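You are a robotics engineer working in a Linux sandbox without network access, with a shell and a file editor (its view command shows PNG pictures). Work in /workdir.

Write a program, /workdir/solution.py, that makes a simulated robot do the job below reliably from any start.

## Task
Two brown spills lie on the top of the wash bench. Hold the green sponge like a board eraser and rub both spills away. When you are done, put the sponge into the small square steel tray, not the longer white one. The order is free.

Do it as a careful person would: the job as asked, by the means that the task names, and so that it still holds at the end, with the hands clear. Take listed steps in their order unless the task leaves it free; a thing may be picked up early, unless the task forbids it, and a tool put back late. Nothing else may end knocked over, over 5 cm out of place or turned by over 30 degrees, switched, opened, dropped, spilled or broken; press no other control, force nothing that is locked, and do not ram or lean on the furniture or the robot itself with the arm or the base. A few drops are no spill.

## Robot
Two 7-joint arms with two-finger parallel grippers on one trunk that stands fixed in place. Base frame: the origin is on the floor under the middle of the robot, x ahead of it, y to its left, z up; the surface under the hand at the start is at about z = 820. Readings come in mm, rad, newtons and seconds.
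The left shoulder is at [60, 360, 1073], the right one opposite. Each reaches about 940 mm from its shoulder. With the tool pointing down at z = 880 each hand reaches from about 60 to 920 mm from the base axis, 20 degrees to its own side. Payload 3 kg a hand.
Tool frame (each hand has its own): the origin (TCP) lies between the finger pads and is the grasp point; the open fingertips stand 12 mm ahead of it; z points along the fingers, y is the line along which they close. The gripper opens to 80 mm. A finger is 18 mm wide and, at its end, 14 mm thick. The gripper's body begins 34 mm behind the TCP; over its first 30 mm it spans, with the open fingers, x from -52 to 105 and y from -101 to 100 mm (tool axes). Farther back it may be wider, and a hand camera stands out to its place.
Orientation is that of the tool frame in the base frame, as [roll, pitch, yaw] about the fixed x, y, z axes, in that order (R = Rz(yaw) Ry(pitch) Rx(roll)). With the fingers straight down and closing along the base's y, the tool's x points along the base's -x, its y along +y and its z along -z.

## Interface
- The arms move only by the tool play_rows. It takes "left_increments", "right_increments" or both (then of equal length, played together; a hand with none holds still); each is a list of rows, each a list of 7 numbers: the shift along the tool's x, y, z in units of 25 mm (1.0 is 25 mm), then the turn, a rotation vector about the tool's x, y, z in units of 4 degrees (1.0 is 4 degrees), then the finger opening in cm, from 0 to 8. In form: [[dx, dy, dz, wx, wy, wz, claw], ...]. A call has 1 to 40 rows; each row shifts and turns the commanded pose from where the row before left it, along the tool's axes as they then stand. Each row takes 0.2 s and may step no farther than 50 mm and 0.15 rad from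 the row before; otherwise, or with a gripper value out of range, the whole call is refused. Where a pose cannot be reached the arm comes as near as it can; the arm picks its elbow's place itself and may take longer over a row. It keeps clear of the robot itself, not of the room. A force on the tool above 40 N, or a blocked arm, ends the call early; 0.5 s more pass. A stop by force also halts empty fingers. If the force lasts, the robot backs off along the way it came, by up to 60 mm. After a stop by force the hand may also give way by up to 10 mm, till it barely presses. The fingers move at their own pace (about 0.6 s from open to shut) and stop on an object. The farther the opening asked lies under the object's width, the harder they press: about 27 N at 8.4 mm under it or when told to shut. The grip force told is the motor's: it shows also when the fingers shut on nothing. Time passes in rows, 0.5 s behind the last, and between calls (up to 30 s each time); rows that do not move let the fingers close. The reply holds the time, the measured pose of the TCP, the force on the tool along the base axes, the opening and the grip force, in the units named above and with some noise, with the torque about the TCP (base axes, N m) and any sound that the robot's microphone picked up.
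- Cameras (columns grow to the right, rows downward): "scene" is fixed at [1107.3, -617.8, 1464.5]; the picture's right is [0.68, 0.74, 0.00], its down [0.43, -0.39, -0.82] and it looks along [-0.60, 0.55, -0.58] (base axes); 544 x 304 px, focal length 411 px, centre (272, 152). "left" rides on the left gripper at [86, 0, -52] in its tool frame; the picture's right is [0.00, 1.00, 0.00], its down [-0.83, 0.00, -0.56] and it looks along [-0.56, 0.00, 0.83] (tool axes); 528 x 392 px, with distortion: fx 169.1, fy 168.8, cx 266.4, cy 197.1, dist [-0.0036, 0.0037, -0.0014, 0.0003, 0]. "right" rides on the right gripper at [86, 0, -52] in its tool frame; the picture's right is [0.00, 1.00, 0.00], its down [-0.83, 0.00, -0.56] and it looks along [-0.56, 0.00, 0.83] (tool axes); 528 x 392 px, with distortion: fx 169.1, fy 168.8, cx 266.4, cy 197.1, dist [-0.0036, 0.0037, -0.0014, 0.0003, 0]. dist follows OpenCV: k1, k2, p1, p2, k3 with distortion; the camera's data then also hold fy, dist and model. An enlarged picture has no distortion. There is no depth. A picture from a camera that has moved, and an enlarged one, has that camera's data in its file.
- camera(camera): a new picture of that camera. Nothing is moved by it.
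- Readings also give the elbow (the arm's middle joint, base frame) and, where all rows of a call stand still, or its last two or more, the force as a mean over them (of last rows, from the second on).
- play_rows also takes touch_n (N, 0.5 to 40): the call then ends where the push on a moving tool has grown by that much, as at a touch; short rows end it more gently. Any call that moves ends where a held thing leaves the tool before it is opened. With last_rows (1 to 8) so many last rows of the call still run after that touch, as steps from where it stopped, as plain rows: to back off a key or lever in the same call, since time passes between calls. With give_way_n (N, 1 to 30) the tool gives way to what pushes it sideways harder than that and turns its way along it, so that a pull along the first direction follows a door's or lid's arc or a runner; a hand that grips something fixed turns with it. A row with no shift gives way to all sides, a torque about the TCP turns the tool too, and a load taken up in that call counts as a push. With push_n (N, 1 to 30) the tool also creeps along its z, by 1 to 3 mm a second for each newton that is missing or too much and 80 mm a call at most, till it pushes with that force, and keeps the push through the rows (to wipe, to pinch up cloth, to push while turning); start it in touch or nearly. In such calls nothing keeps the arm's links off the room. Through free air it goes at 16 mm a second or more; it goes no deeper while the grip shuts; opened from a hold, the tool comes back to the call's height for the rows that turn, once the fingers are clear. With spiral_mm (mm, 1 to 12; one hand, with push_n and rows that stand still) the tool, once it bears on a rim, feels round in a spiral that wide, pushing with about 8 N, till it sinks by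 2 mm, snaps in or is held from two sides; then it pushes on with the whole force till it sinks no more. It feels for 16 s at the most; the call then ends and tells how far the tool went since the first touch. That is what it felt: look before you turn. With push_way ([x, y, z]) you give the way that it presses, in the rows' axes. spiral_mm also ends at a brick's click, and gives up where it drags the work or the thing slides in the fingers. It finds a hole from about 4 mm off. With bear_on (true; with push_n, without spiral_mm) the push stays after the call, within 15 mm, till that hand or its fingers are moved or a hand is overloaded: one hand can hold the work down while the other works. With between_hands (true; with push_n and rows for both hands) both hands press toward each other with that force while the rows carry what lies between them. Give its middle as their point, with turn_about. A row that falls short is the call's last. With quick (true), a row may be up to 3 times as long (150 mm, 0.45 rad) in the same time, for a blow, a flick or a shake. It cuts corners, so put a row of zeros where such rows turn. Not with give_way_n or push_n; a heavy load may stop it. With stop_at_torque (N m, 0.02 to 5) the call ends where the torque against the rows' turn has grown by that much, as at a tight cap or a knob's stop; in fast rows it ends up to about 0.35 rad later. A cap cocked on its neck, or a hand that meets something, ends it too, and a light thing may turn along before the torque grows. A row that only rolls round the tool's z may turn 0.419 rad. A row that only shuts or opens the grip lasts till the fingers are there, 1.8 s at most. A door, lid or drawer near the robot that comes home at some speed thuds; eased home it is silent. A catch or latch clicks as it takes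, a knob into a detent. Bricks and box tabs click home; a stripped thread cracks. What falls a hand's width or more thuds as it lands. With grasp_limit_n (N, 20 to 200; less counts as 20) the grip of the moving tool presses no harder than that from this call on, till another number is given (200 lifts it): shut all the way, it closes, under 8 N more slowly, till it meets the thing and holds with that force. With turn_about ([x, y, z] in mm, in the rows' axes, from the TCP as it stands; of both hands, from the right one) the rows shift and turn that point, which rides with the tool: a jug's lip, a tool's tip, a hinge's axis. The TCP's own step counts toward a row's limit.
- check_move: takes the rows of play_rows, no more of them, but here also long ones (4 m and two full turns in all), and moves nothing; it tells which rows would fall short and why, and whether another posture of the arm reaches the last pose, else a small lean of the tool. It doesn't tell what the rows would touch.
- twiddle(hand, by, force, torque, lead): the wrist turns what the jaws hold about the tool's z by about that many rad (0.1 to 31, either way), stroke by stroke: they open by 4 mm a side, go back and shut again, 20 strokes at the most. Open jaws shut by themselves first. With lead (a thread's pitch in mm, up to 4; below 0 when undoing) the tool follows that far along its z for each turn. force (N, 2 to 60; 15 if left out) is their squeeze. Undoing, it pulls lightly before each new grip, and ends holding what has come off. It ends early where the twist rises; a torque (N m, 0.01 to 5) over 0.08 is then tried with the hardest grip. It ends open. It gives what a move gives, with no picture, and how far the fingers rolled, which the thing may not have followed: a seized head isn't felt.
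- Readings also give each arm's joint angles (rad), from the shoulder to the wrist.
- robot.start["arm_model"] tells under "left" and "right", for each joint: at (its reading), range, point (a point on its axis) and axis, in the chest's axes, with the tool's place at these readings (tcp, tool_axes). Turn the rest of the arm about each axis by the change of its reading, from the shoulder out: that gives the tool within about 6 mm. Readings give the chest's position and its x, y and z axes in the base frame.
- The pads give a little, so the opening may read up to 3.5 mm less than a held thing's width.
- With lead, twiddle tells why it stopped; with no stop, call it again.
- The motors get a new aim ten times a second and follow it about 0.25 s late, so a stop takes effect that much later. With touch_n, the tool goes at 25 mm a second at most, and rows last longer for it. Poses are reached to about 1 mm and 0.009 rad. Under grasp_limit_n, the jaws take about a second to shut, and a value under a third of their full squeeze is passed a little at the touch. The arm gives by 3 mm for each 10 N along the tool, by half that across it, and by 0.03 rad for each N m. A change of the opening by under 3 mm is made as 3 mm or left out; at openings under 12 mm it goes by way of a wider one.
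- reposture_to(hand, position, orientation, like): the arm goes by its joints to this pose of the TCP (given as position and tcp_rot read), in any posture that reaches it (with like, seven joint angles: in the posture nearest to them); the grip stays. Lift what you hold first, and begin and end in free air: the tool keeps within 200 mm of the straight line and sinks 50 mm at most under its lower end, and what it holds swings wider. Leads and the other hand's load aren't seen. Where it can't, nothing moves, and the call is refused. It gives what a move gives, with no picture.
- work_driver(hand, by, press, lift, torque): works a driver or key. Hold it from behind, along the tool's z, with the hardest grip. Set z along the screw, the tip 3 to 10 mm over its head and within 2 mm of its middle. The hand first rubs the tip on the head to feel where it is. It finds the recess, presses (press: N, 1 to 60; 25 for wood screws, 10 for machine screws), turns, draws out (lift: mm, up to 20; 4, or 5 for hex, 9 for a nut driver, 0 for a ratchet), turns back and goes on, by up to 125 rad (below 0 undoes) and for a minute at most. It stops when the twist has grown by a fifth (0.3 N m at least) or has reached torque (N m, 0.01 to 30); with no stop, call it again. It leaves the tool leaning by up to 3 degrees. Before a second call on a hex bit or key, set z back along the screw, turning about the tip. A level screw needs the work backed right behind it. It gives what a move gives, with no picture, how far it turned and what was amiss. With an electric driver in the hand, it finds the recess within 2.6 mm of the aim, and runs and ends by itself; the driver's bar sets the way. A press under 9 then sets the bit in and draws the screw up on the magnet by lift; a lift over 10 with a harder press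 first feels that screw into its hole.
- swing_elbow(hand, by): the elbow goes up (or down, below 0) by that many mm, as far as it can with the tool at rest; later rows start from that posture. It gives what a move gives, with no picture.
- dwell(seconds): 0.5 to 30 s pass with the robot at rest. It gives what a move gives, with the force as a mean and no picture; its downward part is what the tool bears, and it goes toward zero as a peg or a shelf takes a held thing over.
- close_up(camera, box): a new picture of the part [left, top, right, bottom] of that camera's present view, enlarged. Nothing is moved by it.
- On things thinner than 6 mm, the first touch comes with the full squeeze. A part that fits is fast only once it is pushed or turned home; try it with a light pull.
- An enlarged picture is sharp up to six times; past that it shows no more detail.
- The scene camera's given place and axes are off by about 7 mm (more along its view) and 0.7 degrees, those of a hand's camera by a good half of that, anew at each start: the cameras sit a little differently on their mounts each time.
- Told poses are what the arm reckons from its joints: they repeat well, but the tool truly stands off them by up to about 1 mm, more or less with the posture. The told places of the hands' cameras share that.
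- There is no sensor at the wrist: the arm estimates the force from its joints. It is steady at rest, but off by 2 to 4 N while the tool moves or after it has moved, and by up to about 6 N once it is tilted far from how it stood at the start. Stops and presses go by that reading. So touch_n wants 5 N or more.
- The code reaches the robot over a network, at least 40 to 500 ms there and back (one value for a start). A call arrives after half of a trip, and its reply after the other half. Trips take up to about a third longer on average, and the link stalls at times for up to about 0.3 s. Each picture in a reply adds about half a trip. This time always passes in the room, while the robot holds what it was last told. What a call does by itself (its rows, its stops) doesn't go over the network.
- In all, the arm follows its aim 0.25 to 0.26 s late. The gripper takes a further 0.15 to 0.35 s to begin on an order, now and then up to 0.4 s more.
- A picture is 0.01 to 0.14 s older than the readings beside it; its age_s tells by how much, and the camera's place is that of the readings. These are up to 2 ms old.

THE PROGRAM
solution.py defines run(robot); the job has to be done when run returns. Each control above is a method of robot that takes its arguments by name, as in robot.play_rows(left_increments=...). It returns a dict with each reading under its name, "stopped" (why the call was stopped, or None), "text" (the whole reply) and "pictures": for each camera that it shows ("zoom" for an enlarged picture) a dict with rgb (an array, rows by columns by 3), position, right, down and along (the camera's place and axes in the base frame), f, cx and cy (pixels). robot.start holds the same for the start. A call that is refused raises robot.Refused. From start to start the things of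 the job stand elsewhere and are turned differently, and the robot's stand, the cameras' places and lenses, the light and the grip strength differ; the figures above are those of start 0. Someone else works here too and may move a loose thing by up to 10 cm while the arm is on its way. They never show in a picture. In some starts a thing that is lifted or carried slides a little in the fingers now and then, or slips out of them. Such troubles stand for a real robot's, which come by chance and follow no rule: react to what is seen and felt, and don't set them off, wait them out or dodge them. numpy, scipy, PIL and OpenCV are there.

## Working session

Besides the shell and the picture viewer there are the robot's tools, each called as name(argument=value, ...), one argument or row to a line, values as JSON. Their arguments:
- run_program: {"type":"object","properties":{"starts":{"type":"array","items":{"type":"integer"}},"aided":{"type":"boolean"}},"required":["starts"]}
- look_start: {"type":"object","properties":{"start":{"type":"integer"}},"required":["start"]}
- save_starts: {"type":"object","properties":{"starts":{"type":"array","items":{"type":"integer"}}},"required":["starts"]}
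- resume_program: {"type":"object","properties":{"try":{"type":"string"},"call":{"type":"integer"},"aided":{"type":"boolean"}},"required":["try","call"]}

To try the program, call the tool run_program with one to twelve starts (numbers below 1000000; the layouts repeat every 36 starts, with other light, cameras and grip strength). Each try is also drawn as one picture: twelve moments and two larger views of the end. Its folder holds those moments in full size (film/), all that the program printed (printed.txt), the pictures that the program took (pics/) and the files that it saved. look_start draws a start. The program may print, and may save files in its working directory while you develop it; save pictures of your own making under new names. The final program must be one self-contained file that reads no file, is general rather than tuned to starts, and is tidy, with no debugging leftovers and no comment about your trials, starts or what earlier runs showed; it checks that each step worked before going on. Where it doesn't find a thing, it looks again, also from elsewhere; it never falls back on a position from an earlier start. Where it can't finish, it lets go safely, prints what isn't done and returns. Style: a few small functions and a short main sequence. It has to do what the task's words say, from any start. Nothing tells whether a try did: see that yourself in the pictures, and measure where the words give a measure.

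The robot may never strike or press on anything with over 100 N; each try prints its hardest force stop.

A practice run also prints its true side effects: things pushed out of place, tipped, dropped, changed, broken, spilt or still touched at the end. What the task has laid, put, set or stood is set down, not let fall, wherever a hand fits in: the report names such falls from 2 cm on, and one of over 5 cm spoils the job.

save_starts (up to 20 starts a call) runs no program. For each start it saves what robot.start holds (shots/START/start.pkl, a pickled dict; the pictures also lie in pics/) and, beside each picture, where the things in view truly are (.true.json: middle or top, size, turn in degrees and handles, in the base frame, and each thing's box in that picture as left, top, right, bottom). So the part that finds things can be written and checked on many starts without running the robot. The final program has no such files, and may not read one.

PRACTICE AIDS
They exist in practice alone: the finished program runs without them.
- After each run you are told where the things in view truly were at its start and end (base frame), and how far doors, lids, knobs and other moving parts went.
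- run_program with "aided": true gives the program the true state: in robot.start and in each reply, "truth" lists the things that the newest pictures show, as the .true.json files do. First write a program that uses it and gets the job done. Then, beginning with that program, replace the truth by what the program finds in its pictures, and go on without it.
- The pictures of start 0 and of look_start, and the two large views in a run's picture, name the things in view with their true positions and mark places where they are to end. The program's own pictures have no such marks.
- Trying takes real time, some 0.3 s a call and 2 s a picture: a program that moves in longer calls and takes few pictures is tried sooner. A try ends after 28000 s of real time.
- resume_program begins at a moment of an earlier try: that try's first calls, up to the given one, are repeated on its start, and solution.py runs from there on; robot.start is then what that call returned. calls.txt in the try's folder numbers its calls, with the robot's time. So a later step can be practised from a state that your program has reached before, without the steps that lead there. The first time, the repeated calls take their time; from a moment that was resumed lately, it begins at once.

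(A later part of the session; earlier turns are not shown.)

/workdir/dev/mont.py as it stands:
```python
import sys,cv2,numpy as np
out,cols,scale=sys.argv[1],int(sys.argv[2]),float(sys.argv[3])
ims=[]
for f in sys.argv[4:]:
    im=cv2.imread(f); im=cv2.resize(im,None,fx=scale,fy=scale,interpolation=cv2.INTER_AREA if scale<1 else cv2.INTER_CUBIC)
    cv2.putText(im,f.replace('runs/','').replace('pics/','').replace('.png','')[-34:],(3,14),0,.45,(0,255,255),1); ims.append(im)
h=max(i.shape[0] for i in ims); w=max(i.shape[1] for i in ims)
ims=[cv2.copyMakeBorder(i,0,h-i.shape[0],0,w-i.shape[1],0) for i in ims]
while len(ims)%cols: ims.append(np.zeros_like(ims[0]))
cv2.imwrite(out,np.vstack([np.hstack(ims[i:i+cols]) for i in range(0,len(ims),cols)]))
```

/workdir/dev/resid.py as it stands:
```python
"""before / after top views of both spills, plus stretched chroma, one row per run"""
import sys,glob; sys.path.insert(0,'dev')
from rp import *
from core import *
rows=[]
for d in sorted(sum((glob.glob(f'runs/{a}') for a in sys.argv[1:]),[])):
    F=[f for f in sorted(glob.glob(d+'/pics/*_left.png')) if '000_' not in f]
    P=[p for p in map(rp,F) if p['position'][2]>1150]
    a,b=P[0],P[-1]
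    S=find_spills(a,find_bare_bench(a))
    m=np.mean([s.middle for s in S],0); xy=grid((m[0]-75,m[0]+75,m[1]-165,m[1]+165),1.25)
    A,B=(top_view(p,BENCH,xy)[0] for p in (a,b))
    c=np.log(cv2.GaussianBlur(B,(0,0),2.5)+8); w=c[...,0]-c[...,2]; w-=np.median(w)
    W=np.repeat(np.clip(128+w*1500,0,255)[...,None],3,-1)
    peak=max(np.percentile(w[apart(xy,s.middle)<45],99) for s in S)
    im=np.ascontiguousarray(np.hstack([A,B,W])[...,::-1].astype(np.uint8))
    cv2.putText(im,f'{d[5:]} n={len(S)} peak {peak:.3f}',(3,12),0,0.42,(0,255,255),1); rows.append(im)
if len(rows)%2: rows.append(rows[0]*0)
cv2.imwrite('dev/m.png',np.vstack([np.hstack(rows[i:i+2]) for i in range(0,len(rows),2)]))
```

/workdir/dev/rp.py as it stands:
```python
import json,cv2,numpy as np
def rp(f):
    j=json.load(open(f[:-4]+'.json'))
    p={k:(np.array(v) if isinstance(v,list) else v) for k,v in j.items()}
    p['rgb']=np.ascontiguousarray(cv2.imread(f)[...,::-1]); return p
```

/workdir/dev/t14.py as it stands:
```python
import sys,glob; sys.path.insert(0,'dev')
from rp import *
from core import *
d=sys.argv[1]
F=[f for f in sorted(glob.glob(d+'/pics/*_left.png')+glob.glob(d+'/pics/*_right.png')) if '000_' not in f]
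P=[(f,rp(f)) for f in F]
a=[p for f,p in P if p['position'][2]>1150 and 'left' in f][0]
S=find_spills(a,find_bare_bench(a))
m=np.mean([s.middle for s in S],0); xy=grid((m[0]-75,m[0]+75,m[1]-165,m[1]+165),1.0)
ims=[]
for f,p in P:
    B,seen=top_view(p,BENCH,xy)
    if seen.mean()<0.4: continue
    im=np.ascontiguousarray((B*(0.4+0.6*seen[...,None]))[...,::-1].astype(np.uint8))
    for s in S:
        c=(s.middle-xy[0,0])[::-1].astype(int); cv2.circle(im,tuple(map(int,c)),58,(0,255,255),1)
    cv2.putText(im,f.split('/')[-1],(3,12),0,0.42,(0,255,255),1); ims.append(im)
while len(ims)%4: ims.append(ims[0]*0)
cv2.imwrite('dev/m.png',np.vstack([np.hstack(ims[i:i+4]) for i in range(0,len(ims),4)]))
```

run_program(
  starts=[379,361,386,370,395,373,381,375,368,387,372,384],
)

```text
start 379: the program ran to its end; ended at 227 s after 73 calls; force stops 0; side effects: none; picture: runs/031_start379/film.png
truly, at the start (base frame, mm): sponge middle [707.0, -65.0, 836.0]; drip tray middle [550.0, -449.0, 845.0], turned 11.0 degrees; smeared pump casing middle [800.0, -304.0, 904.0], turned 0.0 degrees
truly, at the end (base frame, mm): sponge middle [550.0, -450.0, 840.0]; drip tray middle [550.0, -449.0, 845.0], turned 11.0 degrees; ultrasonic bath start button middle [683.0, 570.0, 850.0], slid to -0.0 (shut 0.0, open 5.0)
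truly, parts that move: ultrasonic bath lid turns from 0 (shut) to 100 (open) degrees: -0 at the start, -0 to -0 on the way, -0 at the end; ultrasonic bath start button slides from 0 (shut) to 5 (open) mm: -0 at the start, -0 to -0 on the way, -0 at the end
Both spills are rubbed away and the sponge lies in the steel tray.

start 361: the program ran to its end; ended at 216 s after 72 calls; force stops 0; side effects: none; picture: runs/031_start361/film.png
truly, at the start (base frame, mm): sponge middle [742.0, 71.0, 836.0]; drip tray middle [508.0, -365.0, 845.0], turned 32.0 degrees; ultrasonic bath start button middle [633.0, 520.0, 850.0], slid to -0.0 (shut 0.0, open 5.0); ultrasonic bath lid middle [739.0, 600.0, 1003.0], turned to -0.0 degrees (shut 0.0, open 100.0); smeared pump casing middle [840.0, -190.0, 904.0], turned 0.0 degrees
truly, at the end (base frame, mm): sponge middle [510.0, -363.0, 840.0]; drip tray middle [508.0, -365.0, 845.0], turned 32.0 degrees; ultrasonic bath lid middle [739.0, 600.0, 1003.0], turned to -0.0 degrees (shut 0.0, open 100.0); ultrasonic bath start button middle [633.0, 520.0, 850.0], slid to -0.0 (shut 0.0, open 5.0)
truly, parts that move: ultrasonic bath start button slides from 0 (shut) to 5 (open) mm: -0 at the start, -0 to -0 on the way, -0 at the end; ultrasonic bath lid turns from 0 (shut) to 100 (open) degrees: -0 at the start, -0 to -0 on the way, -0 at the end
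Both spills are rubbed away and the sponge lies in the steel tray.

start 386: the program ran to its end; ended at 423 s after 159 calls; force stops 0; side effects: none; picture: runs/031_start386/film.png
truly, at the start (base frame, mm): sponge middle [627.0, -377.0, 836.0]; drip tray middle [552.0, -573.0, 845.0], turned -52.0 degrees; smeared pump casing middle [800.0, -359.0, 904.0], turned 0.0 degrees
truly, at the end (base frame, mm): sponge middle [553.0, -578.0, 840.0]; drip tray middle [552.0, -573.0, 845.0], turned -52.0 degrees; ultrasonic bath start button middle [683.0, 470.0, 850.0], slid to -0.0 (shut 0.0, open 5.0); ultrasonic bath lid middle [789.0, 550.0, 1003.0], turned to -0.0 degrees (shut 0.0, open 100.0)
truly, parts that move: ultrasonic bath lid turns from 0 (shut) to 100 (open) degrees: -0 at the start, -0 to -0 on the way, -0 at the end; ultrasonic bath start button slides from 0 (shut) to 5 (open) mm: -0 at the start, -0 to -0 on the way, -0 at the end
Setback in rubbing away the first spill: the sponge has slid up between the fingers
Setback in rubbing away the first spill: the sponge has slid up between the fingers
Setback in rubbing away the second spill: the sponge has slid up between the fingers
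Both spills are rubbed away and the sponge lies in the steel tray.

start 370: the program ran to its end; ended at 230 s after 72 calls; force stops 0; side effects: none; picture: runs/031_start370/film.png
truly, at the start (base frame, mm): sponge middle [587.0, -118.0, 836.0]; drip tray middle [552.0, -444.0, 845.0], turned 43.0 degrees; smeared pump casing middle [884.0, -190.0, 904.0], turned 0.0 degrees
truly, at the end (base frame, mm): sponge middle [553.0, -445.0, 840.0]; drip tray middle [552.0, -444.0, 845.0], turned 43.0 degrees; ultrasonic bath lid middle [739.0, 600.0, 1003.0], turned to -0.0 degrees (shut 0.0, open 100.0); ultrasonic bath start button middle [633.0, 520.0, 850.0], slid to -0.0 (shut 0.0, open 5.0)
truly, parts that move: ultrasonic bath lid turns from 0 (shut) to 100 (open) degrees: -0 at the start, -0 to -0 on the way, -0 at the end; ultrasonic bath start button slides from 0 (shut) to 5 (open) mm: -0 at the start, -0 to -0 on the way, -0 at the end
Both spills are rubbed away and the sponge lies in the steel tray.

start 395: the program ran to its end; ended at 237 s after 71 calls; force stops 0; side effects: none; picture: runs/031_start395/film.png
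truly, at the start (base frame, mm): sponge middle [541.0, -175.0, 836.0]; drip tray middle [607.0, -515.0, 845.0], turned 164.0 degrees; smeared pump casing middle [800.0, -255.0, 904.0], turned 0.0 degrees; draining tray middle [920.0, 35.0, 840.0], turned -90.0 degrees
truly, at the end (base frame, mm): sponge middle [609.0, -516.0, 840.0]; drip tray middle [607.0, -515.0, 845.0], turned 164.0 degrees; ultrasonic bath start button middle [683.0, 520.0, 850.0], slid to -0.0 (shut 0.0, open 5.0); ultrasonic bath lid middle [789.0, 600.0, 1003.0], turned to -0.0 degrees (shut 0.0, open 100.0)
truly, parts that move: ultrasonic bath lid turns from 0 (shut) to 100 (open) degrees: -0 at the start, -0 to -0 on the way, -0 at the end; ultrasonic bath start button slides from 0 (shut) to 5 (open) mm: -0 at the start, -0 to -0 on the way, -0 at the end
Both spills are rubbed away and the sponge lies in the steel tray.

start 373: the program ran to its end; ended at 220 s after 71 calls; force stops 0; side effects: none; picture: runs/031_start373/film.png
truly, at the start (base frame, mm): sponge middle [565.0, -94.0, 836.0]; drip tray middle [597.0, -573.0, 845.0], turned 53.0 degrees
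truly, at the end (base frame, mm): sponge middle [598.0, -575.0, 840.0]; drip tray middle [597.0, -573.0, 845.0], turned 53.0 degrees; ultrasonic bath start button middle [733.0, 470.0, 850.0], slid to -0.0 (shut 0.0, open 5.0)
truly, parts that move: ultrasonic bath start button slides from 0 (shut) to 5 (open) mm: -0 at the start, -0 to -0 on the way, -0 at the end; ultrasonic bath lid turns from 0 (shut) to 100 (open) degrees: -0 at the start, -0 to -0 on the way, -0 at the end
Both spills are rubbed away and the sponge lies in the steel tray.

start 381: the program ran to its end; ended at 212 s after 71 calls; force stops 0; side effects: none; picture: runs/031_start381/film.png
truly, at the start (base frame, mm): sponge middle [581.0, -57.0, 836.0]; drip tray middle [589.0, -530.0, 845.0], turned -175.0 degrees; ultrasonic bath start button middle [683.0, 520.0, 850.0], slid to -0.0 (shut 0.0, open 5.0); smeared pump casing middle [800.0, -319.0, 904.0], turned 0.0 degrees
truly, at the end (base frame, mm): sponge middle [594.0, -531.0, 840.0]; drip tray middle [589.0, -530.0, 845.0], turned -175.0 degrees; ultrasonic bath start button middle [683.0, 520.0, 850.0], slid to -0.0 (shut 0.0, open 5.0); ultrasonic bath lid middle [789.0, 600.0, 1003.0], turned to -0.0 degrees (shut 0.0, open 100.0)
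truly, parts that move: ultrasonic bath start button slides from 0 (shut) to 5 (open) mm: -0 at the start, -0 to -0 on the way, -0 at the end; ultrasonic bath lid turns from 0 (shut) to 100 (open) degrees: -0 at the start, -0 to -0 on the way, -0 at the end
Both spills are rubbed away and the sponge lies in the steel tray.

start 375: the program ran to its end; ended at 228 s after 72 calls; force stops 0; side effects: none; picture: runs/031_start375/film.png
truly, at the start (base frame, mm): sponge middle [540.0, -164.0, 836.0]; drip tray middle [646.0, -434.0, 845.0], turned 5.0 degrees; smeared pump casing middle [884.0, -140.0, 904.0], turned 0.0 degrees
truly, at the end (base frame, mm): sponge middle [650.0, -438.0, 840.0]; drip tray middle [646.0, -434.0, 845.0], turned 5.0 degrees; ultrasonic bath start button middle [633.0, 570.0, 850.0], slid to -0.0 (shut 0.0, open 5.0); ultrasonic bath lid middle [739.0, 650.0, 1003.0], turned to -0.0 degrees (shut 0.0, open 100.0)
truly, parts that move: ultrasonic bath lid turns from 0 (shut) to 100 (open) degrees: -0 at the start, -0 to -0 on the way, -0 at the end; ultrasonic bath start button slides from 0 (shut) to 5 (open) mm: -0 at the start, -0 to -0 on the way, -0 at the end
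Both spills are rubbed away and the sponge lies in the steel tray.

start 368: the program ran to its end; ended at 331 s after 124 calls; force stops 0; side effects: none; picture: runs/031_start368/film.png
truly, at the start (base frame, mm): sponge middle [885.0, -119.0, 836.0]; drip tray middle [779.0, -424.0, 845.0], turned 14.0 degrees
truly, at the end (base frame, mm): sponge middle [783.0, -430.0, 840.0]; drip tray middle [779.0, -424.0, 845.0], turned 14.0 degrees
truly, parts that move: ultrasonic bath start button slides from 0 (shut) to 5 (open) mm: -0 at the start, -0 to -0 on the way, -0 at the end; ultrasonic bath lid turns from 0 (shut) to 100 (open) degrees: -0 at the start, -0 to -0 on the way, -0 at the end
Setback in rubbing away the first spill: the sponge has slid up between the fingers
Both spills are rubbed away and the sponge lies in the steel tray.

start 387: the program ran to its end; ended at 261 s after 90 calls; force stops 0; side effects: none; picture: runs/031_start387/film.png
truly, at the start (base frame, mm): sponge middle [611.0, -276.0, 836.0]; drip tray middle [839.0, -485.0, 845.0], turned -33.0 degrees
truly, at the end (base frame, mm): sponge middle [830.0, -485.0, 840.0]; drip tray middle [839.0, -485.0, 845.0], turned -33.0 degrees; ultrasonic bath start button middle [733.0, 470.0, 850.0], slid to -0.0 (shut 0.0, open 5.0)
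truly, parts that move: ultrasonic bath start button slides from 0 (shut) to 5 (open) mm: -0 at the start, -0 to -0 on the way, -0 at the end; ultrasonic bath lid turns from 0 (shut) to 100 (open) degrees: -0 at the start, -0 to -0 on the way, -0 at the end
Both spills are rubbed away and the sponge lies in the steel tray.

start 372: the program ran to its end; ended at 223 s after 74 calls; force stops 0; side effects: none; picture: runs/031_start372/film.png
truly, at the start (base frame, mm): sponge middle [667.0, -65.0, 836.0]; drip tray middle [853.0, -432.0, 845.0], turned 53.0 degrees; ultrasonic bath start button middle [733.0, 520.0, 850.0], slid to -0.0 (shut 0.0, open 5.0)
truly, at the end (base frame, mm): sponge middle [842.0, -434.0, 840.0]; drip tray middle [853.0, -432.0, 845.0], turned 53.0 degrees
truly, parts that move: ultrasonic bath start button slides from 0 (shut) to 5 (open) mm: -0 at the start, -0 to -0 on the way, -0 at the end; ultrasonic bath lid turns from 0 (shut) to 100 (open) degrees: -0 at the start, -0 to -0 on the way, -0 at the end
Both spills are rubbed away and the sponge lies in the steel tray.

start 384: the program ran to its end; ended at 250 s after 82 calls; force stops 0; side effects: none; picture: runs/031_start384/film.png
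truly, at the start (base frame, mm): sponge middle [700.0, -134.0, 836.0]; drip tray middle [849.0, -436.0, 845.0], turned 105.0 degrees
truly, at the end (base frame, mm): sponge middle [850.0, -432.0, 840.0]; drip tray middle [849.0, -436.0, 845.0], turned 105.0 degrees
truly, parts that move: ultrasonic bath start button slides from 0 (shut) to 5 (open) mm: -0 at the start, -0 to -0 on the way, -0 at the end; ultrasonic bath lid turns from 0 (shut) to 100 (open) degrees: -0 at the start, -0 to -0 on the way, -0 at the end
Both spills are rubbed away and the sponge lies in the steel tray.
```

```bash
cd /workdir && python3 dev/resid.py '031*' && cp dev/m.png dev/m031.png && python3 dev/mont.py dev/ends.png 4 0.72 $(for d in runs/031_start*; do ls $d/film/11_*; done) && cmp solution.py runs/031_start384/solution.py && echo same
```

```text
same
```

View /workdir/dev/m031.png

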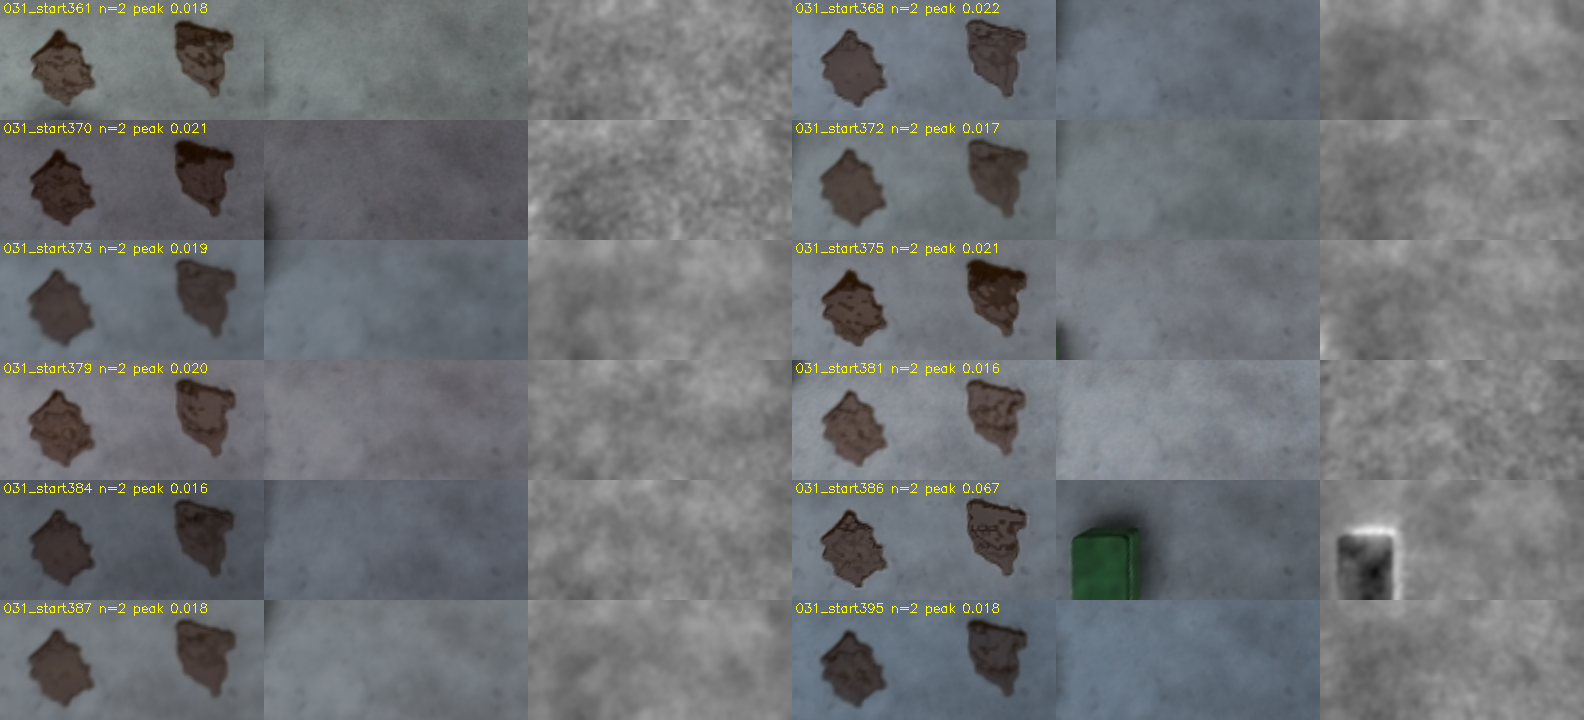

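View /workdir/dev/ends.png

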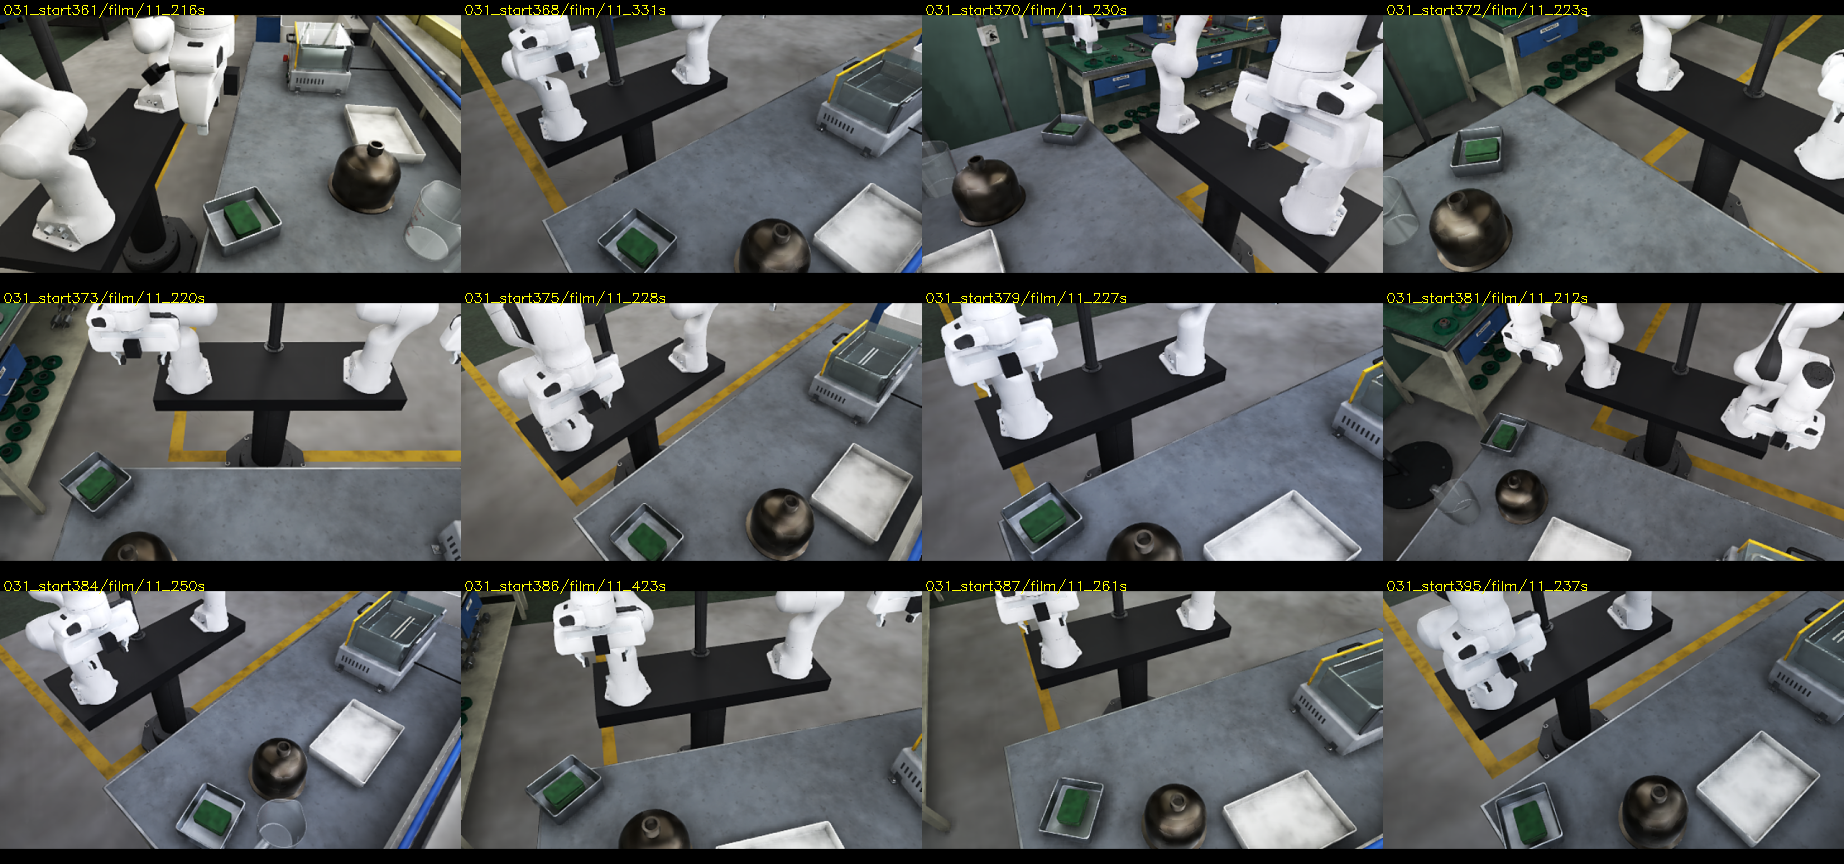

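```bash
cd /workdir && python3 dev/t14.py runs/031_start386
```

```text
(no output)
```

View /workdir/dev/m.png

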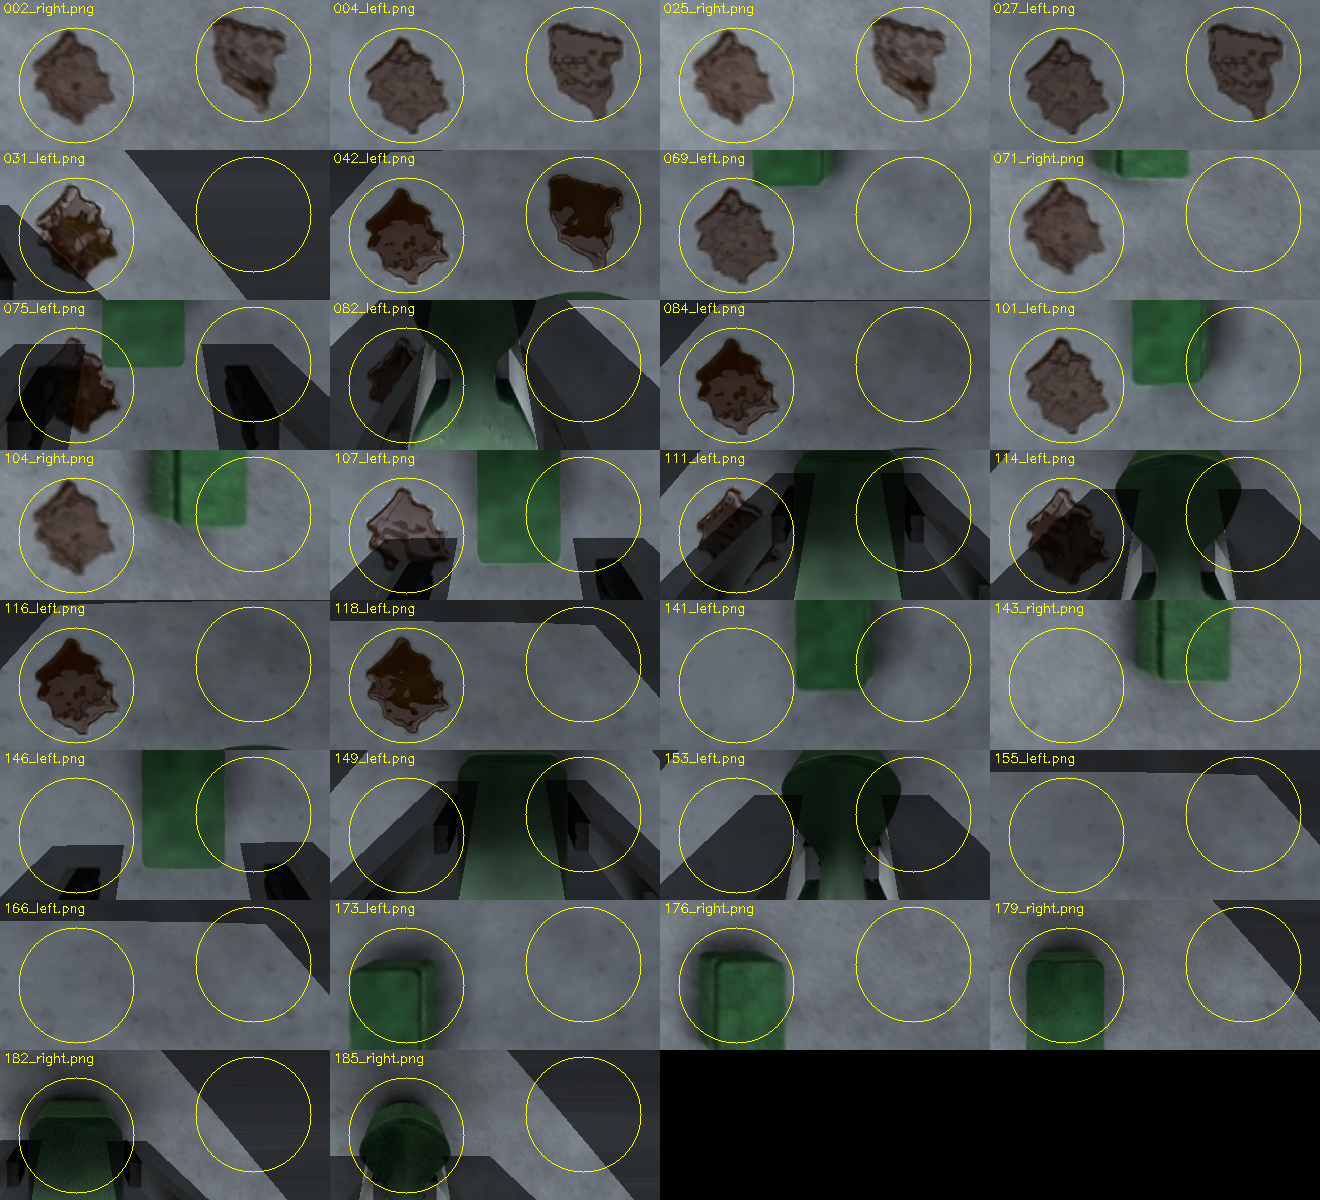

